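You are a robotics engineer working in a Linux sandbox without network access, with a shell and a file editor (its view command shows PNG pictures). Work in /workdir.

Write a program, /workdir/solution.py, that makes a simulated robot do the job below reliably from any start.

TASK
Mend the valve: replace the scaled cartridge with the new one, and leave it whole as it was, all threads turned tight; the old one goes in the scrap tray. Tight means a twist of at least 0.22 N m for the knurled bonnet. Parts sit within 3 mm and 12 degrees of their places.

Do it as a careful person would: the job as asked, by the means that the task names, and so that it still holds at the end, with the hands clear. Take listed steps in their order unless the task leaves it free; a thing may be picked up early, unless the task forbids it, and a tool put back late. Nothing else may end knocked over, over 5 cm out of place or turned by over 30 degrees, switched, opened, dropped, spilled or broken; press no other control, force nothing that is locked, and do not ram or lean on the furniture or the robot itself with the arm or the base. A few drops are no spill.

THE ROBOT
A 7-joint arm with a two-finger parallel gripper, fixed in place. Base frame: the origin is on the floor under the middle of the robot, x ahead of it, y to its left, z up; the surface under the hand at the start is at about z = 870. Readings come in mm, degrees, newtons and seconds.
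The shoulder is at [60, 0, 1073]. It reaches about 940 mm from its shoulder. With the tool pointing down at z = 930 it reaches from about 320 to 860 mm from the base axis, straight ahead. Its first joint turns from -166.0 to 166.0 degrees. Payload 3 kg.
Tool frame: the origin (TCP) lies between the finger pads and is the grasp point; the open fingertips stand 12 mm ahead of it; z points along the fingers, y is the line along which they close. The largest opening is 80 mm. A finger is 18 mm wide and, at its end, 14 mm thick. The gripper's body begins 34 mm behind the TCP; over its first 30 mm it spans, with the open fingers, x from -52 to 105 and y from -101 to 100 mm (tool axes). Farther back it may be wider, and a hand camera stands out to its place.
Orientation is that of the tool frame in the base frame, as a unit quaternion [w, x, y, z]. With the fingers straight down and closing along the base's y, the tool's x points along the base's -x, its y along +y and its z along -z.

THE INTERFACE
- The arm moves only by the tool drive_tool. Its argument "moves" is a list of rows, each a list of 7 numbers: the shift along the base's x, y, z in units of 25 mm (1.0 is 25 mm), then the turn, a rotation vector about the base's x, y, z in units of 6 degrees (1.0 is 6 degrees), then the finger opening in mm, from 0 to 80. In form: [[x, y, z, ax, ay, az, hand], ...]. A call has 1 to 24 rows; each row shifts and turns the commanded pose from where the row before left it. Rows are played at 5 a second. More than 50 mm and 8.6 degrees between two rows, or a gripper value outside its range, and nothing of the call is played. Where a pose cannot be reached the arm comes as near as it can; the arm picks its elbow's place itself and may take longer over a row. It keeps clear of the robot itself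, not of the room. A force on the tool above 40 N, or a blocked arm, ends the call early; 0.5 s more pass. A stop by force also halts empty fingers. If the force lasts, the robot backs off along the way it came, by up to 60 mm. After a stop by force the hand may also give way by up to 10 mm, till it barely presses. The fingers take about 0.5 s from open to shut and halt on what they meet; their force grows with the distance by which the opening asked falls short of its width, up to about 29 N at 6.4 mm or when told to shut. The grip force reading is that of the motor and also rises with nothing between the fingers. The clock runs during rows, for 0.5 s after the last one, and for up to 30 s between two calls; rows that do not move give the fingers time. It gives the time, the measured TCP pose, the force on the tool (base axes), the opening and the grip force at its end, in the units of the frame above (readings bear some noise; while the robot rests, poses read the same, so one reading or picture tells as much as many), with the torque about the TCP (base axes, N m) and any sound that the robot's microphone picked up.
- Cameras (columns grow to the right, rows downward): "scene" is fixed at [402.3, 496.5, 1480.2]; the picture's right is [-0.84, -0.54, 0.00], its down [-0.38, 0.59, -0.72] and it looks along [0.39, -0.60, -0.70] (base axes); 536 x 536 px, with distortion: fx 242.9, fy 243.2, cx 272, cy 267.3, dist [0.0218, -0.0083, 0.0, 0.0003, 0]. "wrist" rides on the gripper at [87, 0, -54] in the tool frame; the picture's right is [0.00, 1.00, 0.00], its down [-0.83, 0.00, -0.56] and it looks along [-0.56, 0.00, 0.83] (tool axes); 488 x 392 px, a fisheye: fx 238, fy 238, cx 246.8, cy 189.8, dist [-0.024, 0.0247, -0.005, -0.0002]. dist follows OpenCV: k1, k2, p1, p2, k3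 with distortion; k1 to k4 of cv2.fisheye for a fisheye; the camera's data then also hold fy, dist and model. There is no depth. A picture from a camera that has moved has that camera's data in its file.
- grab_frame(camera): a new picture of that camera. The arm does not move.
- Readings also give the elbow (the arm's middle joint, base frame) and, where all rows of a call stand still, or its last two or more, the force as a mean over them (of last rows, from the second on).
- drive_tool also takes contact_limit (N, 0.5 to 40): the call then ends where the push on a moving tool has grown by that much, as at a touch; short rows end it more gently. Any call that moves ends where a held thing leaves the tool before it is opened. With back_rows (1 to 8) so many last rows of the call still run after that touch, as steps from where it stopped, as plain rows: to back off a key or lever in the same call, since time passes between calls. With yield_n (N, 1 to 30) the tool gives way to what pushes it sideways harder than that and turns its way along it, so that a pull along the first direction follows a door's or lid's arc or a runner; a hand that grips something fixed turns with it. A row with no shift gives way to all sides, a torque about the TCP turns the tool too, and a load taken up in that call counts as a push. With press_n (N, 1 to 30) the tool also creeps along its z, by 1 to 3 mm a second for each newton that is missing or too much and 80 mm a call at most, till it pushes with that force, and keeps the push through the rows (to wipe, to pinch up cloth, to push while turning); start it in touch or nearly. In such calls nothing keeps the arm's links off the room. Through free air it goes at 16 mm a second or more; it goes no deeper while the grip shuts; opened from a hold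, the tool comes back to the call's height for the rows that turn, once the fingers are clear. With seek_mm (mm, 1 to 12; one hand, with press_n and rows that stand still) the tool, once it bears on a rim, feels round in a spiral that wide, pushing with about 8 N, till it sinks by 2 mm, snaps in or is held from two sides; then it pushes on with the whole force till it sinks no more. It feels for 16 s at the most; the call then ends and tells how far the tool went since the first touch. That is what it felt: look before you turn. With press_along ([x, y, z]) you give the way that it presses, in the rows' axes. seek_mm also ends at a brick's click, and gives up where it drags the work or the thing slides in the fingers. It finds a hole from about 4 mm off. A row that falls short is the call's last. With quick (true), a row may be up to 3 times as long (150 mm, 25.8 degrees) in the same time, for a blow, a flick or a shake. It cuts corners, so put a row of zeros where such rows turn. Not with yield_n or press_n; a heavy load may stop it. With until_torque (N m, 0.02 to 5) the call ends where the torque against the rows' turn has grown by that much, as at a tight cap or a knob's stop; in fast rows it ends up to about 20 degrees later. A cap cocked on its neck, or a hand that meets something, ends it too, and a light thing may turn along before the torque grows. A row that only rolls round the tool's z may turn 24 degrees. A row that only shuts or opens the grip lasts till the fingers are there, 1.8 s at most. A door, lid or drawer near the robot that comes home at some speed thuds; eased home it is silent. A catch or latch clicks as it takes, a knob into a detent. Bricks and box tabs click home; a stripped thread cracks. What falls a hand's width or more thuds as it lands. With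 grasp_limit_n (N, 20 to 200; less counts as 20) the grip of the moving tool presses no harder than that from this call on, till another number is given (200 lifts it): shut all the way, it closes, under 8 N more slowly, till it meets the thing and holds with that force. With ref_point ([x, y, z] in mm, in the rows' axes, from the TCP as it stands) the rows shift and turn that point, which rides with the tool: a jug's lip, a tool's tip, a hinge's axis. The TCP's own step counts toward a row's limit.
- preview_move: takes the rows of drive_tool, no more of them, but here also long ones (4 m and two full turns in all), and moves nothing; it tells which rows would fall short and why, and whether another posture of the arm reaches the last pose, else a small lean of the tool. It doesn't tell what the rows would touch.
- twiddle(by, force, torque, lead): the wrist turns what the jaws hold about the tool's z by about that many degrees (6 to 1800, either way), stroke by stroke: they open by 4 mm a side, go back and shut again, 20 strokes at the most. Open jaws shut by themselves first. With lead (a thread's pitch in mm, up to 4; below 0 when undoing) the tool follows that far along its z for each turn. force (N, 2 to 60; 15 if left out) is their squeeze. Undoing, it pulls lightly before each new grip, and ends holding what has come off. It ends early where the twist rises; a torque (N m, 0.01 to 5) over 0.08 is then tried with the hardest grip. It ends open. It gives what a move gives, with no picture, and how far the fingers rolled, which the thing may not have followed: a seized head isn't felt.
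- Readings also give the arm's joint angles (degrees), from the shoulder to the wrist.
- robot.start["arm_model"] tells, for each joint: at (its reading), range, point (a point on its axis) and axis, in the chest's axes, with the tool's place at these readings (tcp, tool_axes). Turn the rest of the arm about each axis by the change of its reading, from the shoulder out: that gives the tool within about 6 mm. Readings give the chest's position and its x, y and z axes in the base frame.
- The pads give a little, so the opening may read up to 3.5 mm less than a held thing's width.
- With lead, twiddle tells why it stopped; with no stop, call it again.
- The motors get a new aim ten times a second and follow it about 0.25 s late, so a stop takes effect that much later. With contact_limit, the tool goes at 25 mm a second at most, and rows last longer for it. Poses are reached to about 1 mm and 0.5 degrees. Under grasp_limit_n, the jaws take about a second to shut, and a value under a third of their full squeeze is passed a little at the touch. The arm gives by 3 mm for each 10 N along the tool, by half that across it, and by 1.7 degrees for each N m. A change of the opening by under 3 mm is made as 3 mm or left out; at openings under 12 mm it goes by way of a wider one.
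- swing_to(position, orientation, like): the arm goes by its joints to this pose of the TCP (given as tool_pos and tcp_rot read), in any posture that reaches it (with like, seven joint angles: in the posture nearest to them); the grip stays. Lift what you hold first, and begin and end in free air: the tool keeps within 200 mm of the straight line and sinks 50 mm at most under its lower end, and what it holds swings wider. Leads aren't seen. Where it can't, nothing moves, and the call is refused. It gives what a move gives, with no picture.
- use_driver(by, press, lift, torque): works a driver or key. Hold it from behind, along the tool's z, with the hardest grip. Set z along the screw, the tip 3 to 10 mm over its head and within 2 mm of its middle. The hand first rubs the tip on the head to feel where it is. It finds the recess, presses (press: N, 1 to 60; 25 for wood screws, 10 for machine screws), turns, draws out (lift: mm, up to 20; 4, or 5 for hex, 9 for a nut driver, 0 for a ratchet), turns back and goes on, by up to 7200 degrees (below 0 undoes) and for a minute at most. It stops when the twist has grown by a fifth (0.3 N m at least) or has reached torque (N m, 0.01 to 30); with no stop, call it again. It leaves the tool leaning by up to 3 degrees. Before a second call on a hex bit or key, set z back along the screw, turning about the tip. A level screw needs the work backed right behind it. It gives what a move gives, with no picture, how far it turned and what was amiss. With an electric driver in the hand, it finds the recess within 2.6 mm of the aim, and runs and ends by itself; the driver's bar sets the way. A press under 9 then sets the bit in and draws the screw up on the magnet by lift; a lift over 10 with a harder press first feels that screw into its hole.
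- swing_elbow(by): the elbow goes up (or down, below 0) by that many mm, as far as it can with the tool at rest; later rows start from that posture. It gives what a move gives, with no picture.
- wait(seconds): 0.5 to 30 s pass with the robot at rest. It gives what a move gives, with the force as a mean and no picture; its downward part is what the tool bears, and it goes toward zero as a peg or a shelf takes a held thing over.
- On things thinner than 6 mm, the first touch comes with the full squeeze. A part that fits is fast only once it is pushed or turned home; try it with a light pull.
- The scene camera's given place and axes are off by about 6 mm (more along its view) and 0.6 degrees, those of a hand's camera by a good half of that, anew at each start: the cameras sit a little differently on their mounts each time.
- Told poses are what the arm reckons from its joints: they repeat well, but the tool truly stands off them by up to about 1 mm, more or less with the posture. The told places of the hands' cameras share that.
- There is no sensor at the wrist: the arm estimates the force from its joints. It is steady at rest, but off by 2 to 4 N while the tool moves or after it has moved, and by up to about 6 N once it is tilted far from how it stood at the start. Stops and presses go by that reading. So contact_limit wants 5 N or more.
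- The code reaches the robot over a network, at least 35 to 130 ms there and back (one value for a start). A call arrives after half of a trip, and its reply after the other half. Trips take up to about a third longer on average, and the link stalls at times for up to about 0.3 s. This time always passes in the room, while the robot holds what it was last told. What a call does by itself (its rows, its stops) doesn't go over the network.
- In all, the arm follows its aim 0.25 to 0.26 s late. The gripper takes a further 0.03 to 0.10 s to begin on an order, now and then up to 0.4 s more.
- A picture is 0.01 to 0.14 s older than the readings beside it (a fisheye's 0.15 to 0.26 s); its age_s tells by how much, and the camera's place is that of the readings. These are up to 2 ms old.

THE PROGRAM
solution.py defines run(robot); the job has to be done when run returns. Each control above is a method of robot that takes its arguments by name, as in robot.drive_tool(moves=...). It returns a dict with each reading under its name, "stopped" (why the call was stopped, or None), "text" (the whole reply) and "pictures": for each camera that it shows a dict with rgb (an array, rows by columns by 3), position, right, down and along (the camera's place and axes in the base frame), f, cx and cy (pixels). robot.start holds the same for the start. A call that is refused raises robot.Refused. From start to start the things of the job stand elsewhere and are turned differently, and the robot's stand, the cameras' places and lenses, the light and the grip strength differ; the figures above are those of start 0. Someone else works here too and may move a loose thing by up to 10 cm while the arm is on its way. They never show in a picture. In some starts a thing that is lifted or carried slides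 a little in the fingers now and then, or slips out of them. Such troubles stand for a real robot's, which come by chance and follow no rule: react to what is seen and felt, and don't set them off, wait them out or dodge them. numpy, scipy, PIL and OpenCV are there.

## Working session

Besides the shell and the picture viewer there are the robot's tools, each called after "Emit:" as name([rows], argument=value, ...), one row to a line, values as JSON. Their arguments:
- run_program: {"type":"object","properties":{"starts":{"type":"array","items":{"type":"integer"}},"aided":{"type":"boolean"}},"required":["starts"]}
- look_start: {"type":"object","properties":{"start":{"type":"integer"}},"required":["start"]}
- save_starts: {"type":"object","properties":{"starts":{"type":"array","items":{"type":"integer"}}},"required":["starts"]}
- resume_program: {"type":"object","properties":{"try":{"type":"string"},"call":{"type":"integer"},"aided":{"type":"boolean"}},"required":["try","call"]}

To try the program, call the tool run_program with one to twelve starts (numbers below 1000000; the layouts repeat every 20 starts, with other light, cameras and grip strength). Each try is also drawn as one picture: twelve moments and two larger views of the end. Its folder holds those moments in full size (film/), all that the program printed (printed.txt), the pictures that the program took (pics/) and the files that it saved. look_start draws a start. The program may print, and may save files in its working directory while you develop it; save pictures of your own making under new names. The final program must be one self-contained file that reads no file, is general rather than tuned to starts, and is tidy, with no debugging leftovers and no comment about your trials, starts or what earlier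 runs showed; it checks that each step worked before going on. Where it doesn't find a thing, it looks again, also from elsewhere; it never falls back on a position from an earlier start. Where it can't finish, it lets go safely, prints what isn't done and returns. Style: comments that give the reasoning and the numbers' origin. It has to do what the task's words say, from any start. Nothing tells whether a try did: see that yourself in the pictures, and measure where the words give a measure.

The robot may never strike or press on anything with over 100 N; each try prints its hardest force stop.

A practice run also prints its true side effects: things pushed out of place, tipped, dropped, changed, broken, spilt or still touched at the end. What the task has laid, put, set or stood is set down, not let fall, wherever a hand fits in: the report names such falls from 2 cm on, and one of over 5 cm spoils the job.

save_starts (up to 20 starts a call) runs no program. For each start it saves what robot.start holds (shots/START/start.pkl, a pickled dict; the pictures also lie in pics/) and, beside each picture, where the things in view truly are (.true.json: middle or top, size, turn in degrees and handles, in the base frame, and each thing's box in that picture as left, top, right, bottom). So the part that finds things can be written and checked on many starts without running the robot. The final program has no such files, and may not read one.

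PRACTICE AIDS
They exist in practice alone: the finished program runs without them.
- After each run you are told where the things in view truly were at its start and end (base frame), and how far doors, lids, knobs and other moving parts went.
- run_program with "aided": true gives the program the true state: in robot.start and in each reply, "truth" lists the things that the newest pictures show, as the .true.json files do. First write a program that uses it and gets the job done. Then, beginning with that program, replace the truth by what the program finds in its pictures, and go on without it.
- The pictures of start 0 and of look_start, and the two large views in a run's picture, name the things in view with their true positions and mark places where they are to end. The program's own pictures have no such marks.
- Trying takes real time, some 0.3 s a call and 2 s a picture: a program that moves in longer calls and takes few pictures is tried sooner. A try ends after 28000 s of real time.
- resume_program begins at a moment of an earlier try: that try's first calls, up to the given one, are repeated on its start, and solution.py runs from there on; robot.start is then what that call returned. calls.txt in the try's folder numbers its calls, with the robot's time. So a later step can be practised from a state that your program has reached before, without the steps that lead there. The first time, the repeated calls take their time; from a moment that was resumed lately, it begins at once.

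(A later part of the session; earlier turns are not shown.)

```bash
cd /workdir && sed -n 1000,1491p solution.py
```

```text
    def examine(self, part, place):
        """The pose of a part that rests near a place in any way, or None."""
        if self.clutter.under(place[None], tall=True):
            return None     # the fingers would strike what stands there
        # As the hand turns over the place, the camera circles it. This high up,
        # the gripper's body passes over the tallest things on the bench.
        views = []
        for turn in (-126, -42, 42, 126):
            self.travel(hand(within_reach(place, LOOK_HEIGHT + 35), easy_heading(place) + turn))
            views.append(self.look())
        # The valve's neck has much the outline of a part: only what is on it counts.
        pose = find_fallen(views, part, place, NECK_TOP if apart(place, self.valve.at) < 40 else BENCH + 8)
        return pose and at_rest(part, pose, TRAY_FLOOR if self.in_tray(part, pose) else BENCH)

    def sightings(self, part):
        """Try to find a loose part: where it was last, then wherever the bench
        has changed. Yields a pose or None for each try."""
        last = self.seen.pop(part, None)
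        if last:
            place = middle(part, last)
            yield find_standing(self.look_at(place), part, place) if last.lean < 1 else self.examine(part, place)
        views = []
        for place, _ in self.overviews:
            self.go_high(place)
            views.append(self.look())
            for other, pose in self.seen.items():
                views[-1].hide(hull(other._replace(radius=other.radius + 4), pose))
        places = islice(leads(part, views, [view for _, view in self.overviews], self.valve.at), 4)
        # The valve has changed in any case, so it comes last.
        for place in sorted(places, key=lambda place: apart(place, self.valve.at) < 40):
            yield self.examine(part, place)

    def locate(self, part):
        for pose in filter(None, self.sightings(part)):
            self.seen[part] = pose
            return pose
        raise Mishap(f"the {part.name} was not found")

    def check_grip(self, view):
        """Measure how the held part sits in the jaws: it may have slid or swung
        in the plane of the pads."""
        part, grip = self.held
        tool = self.arm.pose
        # The fingers hide a cartridge's top. Without its O-ring in the fit, that
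        # would pass for the foot of one that has slid down.
        drums = [part.body, *(part.marks if part is BONNET else [O_RING])]
        fits = []
        for starts in (grid([0], [0, 4, 8], [0]), grid([-4, 0, 4], [0, 6], [-10, 0, 10])):
            fits += [fit(drums, tool @ Pose((x, 0, z), spin(y=tilt)) @ grip, [view],
                         (3, 0.5, 3, 0.5, 4, 0), tool, (6, 4, 2, 2)) for x, z, tilt in starts]
            # Of fits that are about as good, the one that swung least is the likeliest.
            found = max(fits, key=lambda one: one.support - 0.015 * ((tool @ grip).inverse() @ one.pose).lean)
            if found.support > 0.5:
                break
        if found.support > 0.4:
            self.held = Held(part, tool.inverse() @ found.pose)

    # ---- handling

    def handiest(self, part, grasps, further=lambda grasp: 0):
        """The best of some grasps; `further` adds the cost of what is to follow."""
        def cost(grasp):
            failures = sum(apart(tool.at, grasp.tool.at) < 15 and abs(tool.axes[:, 1] @ grasp.tool.axes[:, 1]) > 0.95
                           for tool in self.hindered)
            return self.awkwardness(grasp.tool, grasp.opening, part) + further(grasp) + grasp.doubt + 150 * failures

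        return self.best_reachable([(cost(grasp), [grasp.tool], grasp) for grasp in grasps], f"take the {part.name}")

    def close_on(self, part, pose, grasp):
        """From just over a part, sink round it and shut the jaws."""
        top = hull(part, pose)[:, 2].max()
        self.arm.settle(grasp.tool.at_height(top + 18))
        self.arm.feel_down(grasp.tool.at[2], step=4)
        if self.arm.pose.at[2] > grasp.tool.at[2] + 2.5:
            # If a finger has landed on something low, the upper 10 mm of a standing bonnet will do.
            if part is not BONNET or pose.lean > 8 or self.arm.pose.at[2] > top + 1:
                self.hindered.append(grasp.tool)
                raise Mishap(f"the fingers met something at the {part.name}")
            self.arm.rise(2, rest=1)
        self.arm.grip(grasp.width)
        # The jaws have turned the part square to them, and drawn it to their middle.
        grip = self.arm.pose.inverse() @ pose
        axis = grip.axes[:, 2]
        square = unit(axis * ((0, 1, 0) if abs(axis[1]) > 0.8 else (1, 0, 1)))
        grip = Pose(axes=spin(*np.degrees(np.cross(axis, square)))) @ grip
        self.held = Held(part, grip.shifted(y=-(grip @ (0, 0, part.length / 2))[1]))

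    def pick(self, part, pose, grasp):
        """Take a loose part, after a last look in case it was moved."""
        self.arm.open(grasp.opening)
        self.travel(grasp.tool.shifted(z=55))
        found = fit([part.body], pose, [self.look()], (3, 3, 0.5, 0, 0, 0), reaches=(7, 4, 2))
        if found.support < 0.3 or apart(found.pose.at, pose.at) > 3:
            raise Mishap(f"the {part.name} has moved")
        self.close_on(part, pose, grasp)
        del self.seen[part]
        self.arm.rise(8, rest=1)
        self.check_grip(self.look())

    def held_pose(self):
        return self.arm.pose @ self.held.grip

    def tool_for(self, pose):
        """The tool pose that puts the held part at a pose."""
        return pose @ self.held.grip.inverse()

    def placings(self, at):
        """Ways to put the held part down at a place: the cost of each, the tool
        pose, and the lean at which the part comes to rest."""
        part, grip = self.held
        now = heading_of(self.arm.pose)
        for tilt, rest, unsettled in footings(grip):
            for heading in range(0, 360, 15):
                tool = hand((0, 0, 0), heading, tilt)
                points = hull(part, tool @ grip)
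                shift = at - (*(tool @ grip @ (0, 0, part.length / 2))[:2], points[:, 2].min())
                tool = tool.shifted(*shift)
                cost = self.awkwardness(tool, self.arm.gripped + 12, part, points + shift)
                if np.isfinite(cost):
                    yield cost + 3 * unsettled + abs(heading_of(tool) - now) / 30, tool, rest

    def let_go(self):
        # The jaws open further for a stem, so that they do not catch its corners.
        self.arm.open(self.arm.gripped + (12 if self.arm.gripped > 20 else 22))
        self.retreat()

    def retreat(self):
        """Take the open hand up and set it straight."""
        self.held = None
        height = max(self.arm.pose.at[2], LOOK_HEIGHT)
        with suppress(Mishap):      # while it is tilted, the arm may not reach that high
            self.arm.goto(self.arm.pose.at_height(height), step=25)
        straight = hand(self.arm.pose.at, heading_of(self.arm.pose))
        self.arm.goto(straight, straight.at_height(height))

    def set_down(self, tool):
        """Put the held part down and let go, unless it lands on something else."""
        try:
            self.travel(tool.shifted(z=18))
            self.arm.feel_down(tool.at[2] - 10, step=2)
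            # It may have slid down in the jaws by 10 mm.
            if not -8 < self.arm.pose.at[2] - tool.at[2] < 13:
                raise Mishap(f"the {self.held.part.name} found no level footing")
        except Mishap:
            if self.arm.gripped:    # no slip, so something is in the way there
                self.clutter.mark(tool.at, 20)
            raise
        part, pose = self.held.part, tool @ self.held.grip
        self.seen[part] = at_rest(part, pose, hull(part, pose)[:, 2].min())
        self.let_go()

    def bare_places(self):
        """Places on bare bench and their merit, the best first: with room all round,
        near the valve, out of the way to the tray and in easy reach."""
        places = self.clutter.places.reshape(-1, 3)
        # A part that is laid down may roll, so it stays further off the bench's edge.
        room = np.minimum(self.clutter.distances(self.clutter.map),
                          self.clutter.distances(self.clutter.floor) - 25).ravel()
        for x, y, radius, _ in self.obstacles(self.held.part):
            room = np.minimum(room, apart(places.T, (x, y)) - radius)
        to_valve, to_tray, reach = (apart(places.T, to) for to in (self.valve.at, self.tray.at, (0, 0)))
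        merit = np.minimum(room, 80) - 0.2 * to_valve + 0.1 * np.minimum(to_tray, 350) - np.maximum(reach - 750, 0)
        merit[(room < 35) | (to_valve > 330) | (reach < 380) | (reach > 800)] = -np.inf
        while np.isfinite(merit.max()):
            place = places[np.argmax(merit)]
            yield place, merit.max()
            merit[apart(places.T, place) < 35] = -np.inf

    def park(self):
        """Put the held part on bare bench: upright if the grip allows that, or
        else lying so that it can be stood up next."""
        part, grip = self.held
        options = []
        for place, merit in self.bare_places():
            if sum(cost < -merit for cost, _, _ in options) > 20:   # it could not beat these
                break
            for cost, tool, rest in self.placings(place):
                tools = [tool]
                if rest:
                    # The next grasp needs much room, also if the part rolls a little.
                    pose = tool @ grip
                    tools.append(hand(pose @ (0, 0, part.hold), bearing(pose.axes[:, 2]) + 180, LEAST_TILT)
                                 .at_height(BENCH + 23))
                    after = [self.awkwardness(tools[1] @ Pose((0, roll, 0)), 2 * part.radius + 16, part)
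                             for roll in (-10, 10)]
                    cost += 500 + np.mean(np.minimum(after, 500))
                options.append((cost - merit, tools, tool))
        self.set_down(self.best_reachable(options, f"put the {part.name} down"))

    def stand_up(self, part):
        """Find a loose part, and stand it on the bench if it is not; returns its pose.

        The hand turns it by a quarter at a time: it is taken with the camera's
        side low and put down with that side high.
        """
        for _ in range(6):
            pose = self.locate(part)
            if pose.lean < 1 and pose.at[2] < BENCH + 3:
                return Pose(pose.at)

            def left_to_turn(grasp):
                return 3 * min((rest + unsettled for _, rest, unsettled in footings(grasp.tool.inverse() @ pose)),
                               default=np.inf)

            self.pick(part, pose, self.handiest(part, loose_grasps(part, pose), left_to_turn))
            self.park()
        raise Mishap(f"the {part.name} could not be stood up")

    def bring_over_valve(self, yaw):
        """Carry the held part over the valve, turned by `yaw` from it, and measure
        both in one picture, so that the camera's and the arm's errors drop out."""
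        for _ in range(3):
            self.travel(self.tool_for(self.valve.at_height(self.valve_top + CLEARANCE) @ Pose(axes=spin(z=yaw))))
            view = self.look()
            self.check_grip(view)
            view.hide(hull(self.held.part, self.held_pose()))
            found = fit(VALVE, self.valve, [view], (1, 1, 0, 0, 0, 0.2))
            if found.support > 0.35:
                self.valve = found.pose
                return
            self.look_at_valve()
        raise Mishap("the valve does not show clearly")

    def feed(self, goal, entry, slack):
        """Lower the held part on to the valve until it is within `slack` of `goal`.

        `entry` is the height at which its foot could first touch. If it is
        held up on the way, it is lifted and offered again.
        """
        for x, y, turn in OFFERS:
            target = goal.shifted(x, y) @ Pose(axes=spin(z=turn))
            self.arm.settle(self.tool_for(target.at_height(entry + 4)), self.held.grip.at)
            self.arm.feel_down(self.tool_for(target).at[2] - 7)
            if self.held_pose().at[2] < goal.at[2] + slack:
                return
            self.arm.rise(entry + 4 - self.held_pose().at[2], rest=1)
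            self.check_grip(self.look())
        raise Mishap(f"the {self.held.part.name} does not go on to the valve")

    # ---- the bonnet's thread

    def bonnet_pose(self):
        return self.axis.at_height(BONNET_SEAT + PITCH * np.clip(self.unscrewed, 0, THREAD) / 360)

    def take_bonnet_on_valve(self, heading):
        pose = self.bonnet_pose()
        grasp = Grasp(hand(pose @ (0, 0, BONNET_GRIP), heading), BONNET_OPENING, BONNET_WIDTH)
        self.arm.open(grasp.opening)
        self.travel(grasp.tool.at_height(LOOK_HEIGHT))
        self.close_on(BONNET, pose, grasp)
        self.held = None    # it is gripped, but the valve still bears it

    def regrip(self, heading):
        """Take the bonnet anew at a heading, at the height its thread has brought it to."""
        self.arm.open(BONNET_OPENING)
        self.arm.roll(heading - heading_of(self.arm.pose))
        self.arm.rise(self.bonnet_pose().at[2] + BONNET_GRIP - self.arm.pose.at[2])
        self.arm.grip(BONNET_WIDTH)

    def across_pipes(self):
        """The handier of the two headings at which the camera sees both pipes."""
        easy = easy_heading(self.valve.at)
        return easy + wrap(2 * (self.valve.yaw + 90 - easy)) / 2

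    def loosen(self):
        """Break the gripped bonnet free, and see that the valve stays behind."""
        for press in (PRESS, 2 * PRESS, 3 * PRESS):
            # The twist is gone after some 15 degrees; a little more without
            # pressing shows whether it is.
            self.arm.rise(-press)
            self.arm.roll(24, step=2)
            self.arm.rise(press)
            self.arm.roll(12, step=4, rest=1)
            valve = find_valve(self.look())
            if not valve:
                raise Mishap("the valve does not show clearly")
            spun = wrap(valve.yaw - self.valve.yaw)
            if spun < 6:
                self.unscrewed = 36 - spun
                return
            self.arm.roll(-spun, step=4)
        raise Mishap("the valve turns along with the bonnet")

    def pull_off(self):
        """Try the gripped bonnet with a pull. It weighs 1.5 N and the valve over 13 N."""
        unloaded = self.arm.load()
        self.arm.rise(5.5, step=2)
        if self.arm.load() < unloaded - 6:
            self.arm.rise(-5.5, step=2)
            return False
        self.held = Held(BONNET, Pose((0, 0, BONNET_GRIP), DOWN))
        return True

    def unscrew(self):
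        """Turn the bonnet off, stroke by stroke; ends holding it."""
        self.take_bonnet_on_valve(self.across_pipes() - 36)
        if self.unscrewed < 30:
            self.loosen()
        # A bonnet that is let go at the thread's end catches there: it can be
        # pulled off, but turning it further drags the valve round. So the pull
        # comes first, and the last stroke runs well past that end.
        at_end = self.unscrewed >= THREAD
        for _ in range(14):
            if at_end and self.pull_off():
                return
            self.regrip(easy_heading(self.valve.at) - STROKE / 2)
            left = max(THREAD + 105 - self.unscrewed, 120)
            stroke = left / np.ceil(left / STROKE)
            if stroke == left:
                self.arm.rise(1.5)
            turned = self.arm.roll(stroke, until_torque=DRAG)
            self.unscrewed += turned
            at_end = stroke == left or turned < stroke - 10
        raise Mishap("the bonnet does not come off")

    def tighten(self):
        """One stroke of small steps, until the twist rises; ends open.
        Returns the twist that the jaws were last putting on the bonnet."""
        self.arm.rise(-PRESS)
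        twists = []
        while len(twists) * NUDGE < STROKE:
            self.arm.play([(0, 0, -PITCH * NUDGE / 360, 0, 0, -NUDGE)])
            self.unscrewed = max(self.unscrewed - NUDGE, 0)
            twists.append(self.arm.reading["moment"][2])
            # The wrist's own friction, 0.15 N m at the most, is in the reading.
            idle = min(np.median(twists[:-6]), 0.15) if len(twists) > 12 else 0.15
            if len(twists) >= 3 and np.mean(twists[-3:]) - idle > TIGHT:
                break
        # The reading's error changes with each move but holds at rest, so
        # its fall as the jaws open is the true twist.
        self.arm.open(BONNET_OPENING)
        return twists[-1] - self.arm.reading["moment"][2]

    def screw_down(self):
        """Run the bonnet down its thread and tighten it; returns the twist."""
        first = easy_heading(self.valve.at) + STROKE / 2
        # Fast strokes stop 70 degrees short of the seat: met at speed, it
        # would spin the valve. For the same reason they end at any drag.
        drags = 0
        while self.unscrewed > 75 and drags < 2:
            self.regrip(first)
            left = self.unscrewed - 70
            stroke = left / np.ceil(left / STROKE)
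            self.arm.rise(-PITCH * stroke / 360)
            turned = -self.arm.roll(-stroke, until_torque=DRAG)
            self.unscrewed -= turned
            drags = drags + 1 if turned < min(stroke - 10, 40) else 0
        for _ in range(9):
            self.regrip(first)
            twist = self.tighten()
            if twist > TIGHT:
                self.retreat()
                return twist
        raise Mishap("the bonnet does not get tight")

    # ---- the steps of the job; each can be begun again after a mishap

    def take_off_bonnet(self):
        view = self.look_at_valve()
        if height_on_valve(view, self.valve, BONNET, BONNET_SEAT) is None:
            self.stand_up(BONNET)
        else:
            self.unscrew()
            self.park()
        if not cartridge_in(self.look_at_valve(), self.valve):
            raise Mishap("the bonnet is still on")

    def is_home(self, part, view):
        """Whether this cartridge is in the valve, and all the way down."""
        if cartridge_in(view, self.valve) is not part:
            return False
        height = height_on_valve(view, self.valve, part, CARTRIDGE_SEAT)
        return height is not None and abs(height) < 4

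    def lay_in_tray(self):
        for _ in range(3):
            options = [(cost, [tool], tool) for cost, tool, _ in self.placings(self.tray.at)]
            tool = self.best_reachable(options, "reach into the tray")
            self.travel(tool.shifted(z=TRAY_RIM + CLEARANCE - TRAY_FLOOR))
            view = self.look()
            view.hide(hull(OLD, self.held_pose()))
            if tray_is_at(view, self.tray) or self.look_at_tray() < 8:
                return self.set_down(tool)
        raise Mishap("the tray does not stay in its place")

    def scrap_old_cartridge(self):
        if NEW in self.seen:    # the way to the tray leads past it
            self.locate(NEW)
        self.look_at_tray()
        if self.is_home(OLD, self.look_at_valve()):
            pose = self.valve.at_height(CARTRIDGE_SEAT)
            self.valve_top = NECK_TOP
            grasp = self.handiest(OLD, stem_grasps(pose), lambda g: abs(heading_of(g.tool) - self.across_pipes()) / 10)
            self.arm.open(grasp.opening)
            self.travel(grasp.tool.at_height(LOOK_HEIGHT))
            self.close_on(OLD, pose, grasp)
            self.arm.rise(NECK_TOP + CLEARANCE - CARTRIDGE_SEAT)
        else:
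            # If it fell into the tray, it gets one try at being set down properly.
            fell = OLD not in self.seen
            pose = self.locate(OLD)
            if self.in_tray(OLD, pose) and not fell:
                return
            self.pick(OLD, pose, self.handiest(OLD, loose_grasps(OLD, pose)))
        self.lay_in_tray()
        self.look_at_tray()
        if not self.in_tray(OLD, self.locate(OLD)):
            raise Mishap("the old cartridge is not in the tray")

    def fit_new_cartridge(self):
        view = self.look_at_valve()
        if cartridge_in(view, self.valve) is OLD:
            raise Mishap("the old cartridge is still in the valve")
        if not self.is_home(NEW, view):
            pose = self.stand_up(NEW)
            keyed = find_key(self.look_at(pose.at), pose)
            if not keyed:
                raise Mishap("the new cartridge's mark does not show")

            def at_valve(grasp):
                return self.awkwardness(self.valve.at_height(LOOK_HEIGHT) @ keyed.inverse() @ grasp.tool, 30)

            self.pick(NEW, keyed, self.handiest(NEW, stem_grasps(keyed), at_valve))
            self.bring_over_valve(0)
            # If the lug missed the slot, it would stay over 20 mm too high.
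            self.feed(self.valve.at_height(CARTRIDGE_SEAT), NECK_TOP, 11)
            self.let_go()
            if not self.is_home(NEW, self.look_at_valve()):
                raise Mishap("the new cartridge is not home")
        self.valve_top = CARTRIDGE_SEAT + STEM_TOP

    def put_on_bonnet(self):
        if height_on_valve(self.look_at_valve(), self.valve, BONNET, BONNET_SEAT) is None:
            pose = self.stand_up(BONNET)
            self.pick(BONNET, pose, self.handiest(BONNET, loose_grasps(BONNET, pose)))
            yaw = self.held_pose().yaw + self.across_pipes() - heading_of(self.arm.pose) - self.valve.yaw
            self.unscrewed = THREAD
            self.bring_over_valve(yaw)
            # The thread's first turn holds it up 3 mm, until the jaws let go; the neck's rim would by 9.
            self.feed(self.valve.at_height(self.bonnet_pose().at[2] + 3) @ Pose(axes=spin(z=yaw)), self.valve_top, 3.5)
            self.arm.open(BONNET_OPENING)
            self.held = None
            self.arm.settle(hand(self.bonnet_pose() @ (0, 0, BONNET_GRIP), heading_of(self.arm.pose)))
        else:
            self.take_bonnet_on_valve(self.across_pipes())
        twist = self.screw_down()
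        height = height_on_valve(self.look_at_valve(), self.valve, BONNET, BONNET_SEAT)
        if height is None or height > 2:
            raise Mishap("the bonnet is not down")
        print(f"The bonnet is tight, at {twist:.2f} N m.")

    def recover(self):
        """Put down what the hand holds, and take the hand clear."""
        for left in reversed(range(4)):
            with suppress(Mishap, self.robot.Refused):
                if self.held and self.arm.gripped:
                    if left:
                        return self.park()
                    self.arm.feel_down(BENCH + 20, step=3)      # whatever lies below must do
                self.arm.open(min(self.arm.reading["grip_width"] + 14, 80))
                return self.retreat()

    def attempt(self, step):
        """Do a step, beginning it again after each mishap. False if it never works."""
        for _ in range(ATTEMPTS):
            try:
                step()
                return True
            except (Mishap, self.robot.Refused) as mishap:
                print(f"Trouble: {mishap}.")
                self.recover()
        return False


def run(robot):
    job = Job(robot)
    undone = {job.get_bearings: "find the valve and the tray",
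              job.take_off_bonnet: "take the bonnet off",
              job.scrap_old_cartridge: "put the old cartridge in the tray",
              job.fit_new_cartridge: "fit the new cartridge",
              job.put_on_bonnet: "screw the bonnet on tight"}
    # An old cartridge that fell where the other parts keep the hand from it
    # does not hold up the repair: it gets another turn once they are gone.
    for step in [*undone, job.scrap_old_cartridge]:
        if step in undone and job.attempt(step):
            del undone[step]
        elif step != job.scrap_old_cartridge:
            break
    with suppress(Mishap, robot.Refused):
        job.go_high(job.arm.pose.at)    # leave the hand well clear
    print("Not done: " + "; ".join(undone.values()) + "." if undone else "The valve is mended.")
```

```bash
cd /workdir && head -30 runs/039_start210/calls.txt | cut -c1-220; for s in 210 211 213 214 217; do echo "== $s"; grep -n -i -E "left|slip|thud|leaves" runs/039_start$s/calls.txt | cut -c1-250 | head; done
```

```text
1 1.0 s drive_tool
2 2.5 s drive_tool
3 2.6 s grab_frame
4 3.9 s drive_tool
5 4.0 s grab_frame
6 6.3 s drive_tool
7 6.4 s grab_frame
8 8.3 s drive_tool
9 8.4 s grab_frame
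10 10.2 s drive_tool
11 11.2 s drive_tool
12 11.2 s grab_frame
13 14.2 s drive_tool
14 14.3 s grab_frame
15 17.3 s drive_tool
16 17.3 s grab_frame
17 22.6 s drive_tool
18 22.7 s grab_frame
19 24.1 s drive_tool
20 25.8 s drive_tool
21 27.2 s drive_tool
22 28.0 s drive_tool
23 29.9 s drive_tool
24 31.1 s drive_tool
25 31.9 s drive_tool
26 34.9 s drive_tool
27 35.6 s drive_tool
28 37.0 s drive_tool
29 37.1 s grab_frame
30 38.4 s drive_tool
== 210
== 211
== 213
== 214
== 217
```

```bash
cd /workdir && cat > /tmp/sheet.py <<'EOF'
import sys, glob, cv2, numpy as np, os
s = sys.argv[1]
fs = sorted(f for f in glob.glob(f'runs/{s}/pics/*wrist*.png'))
print(s, len(fs))
ims = []
for f in fs[7:]:
    im = cv2.resize(cv2.imread(f), (183, 147), interpolation=cv2.INTER_AREA)
    cv2.putText(im, os.path.basename(f)[:3], (2, 12), 0, 0.45, (0, 255, 255), 1)
    ims.append(im)
while len(ims) % 8: ims.append(np.zeros_like(ims[0]))
cv2.imwrite(f'/tmp/sheet_{s}.png', np.vstack([np.hstack(ims[i:i+8]) for i in range(0, len(ims), 8)]))
EOF
for s in 210 211 213 214 217; do python3 /tmp/sheet.py 039_start$s; done
```

```text
039_start210 31
039_start211 31
039_start213 41
039_start214 33
039_start217 34
```

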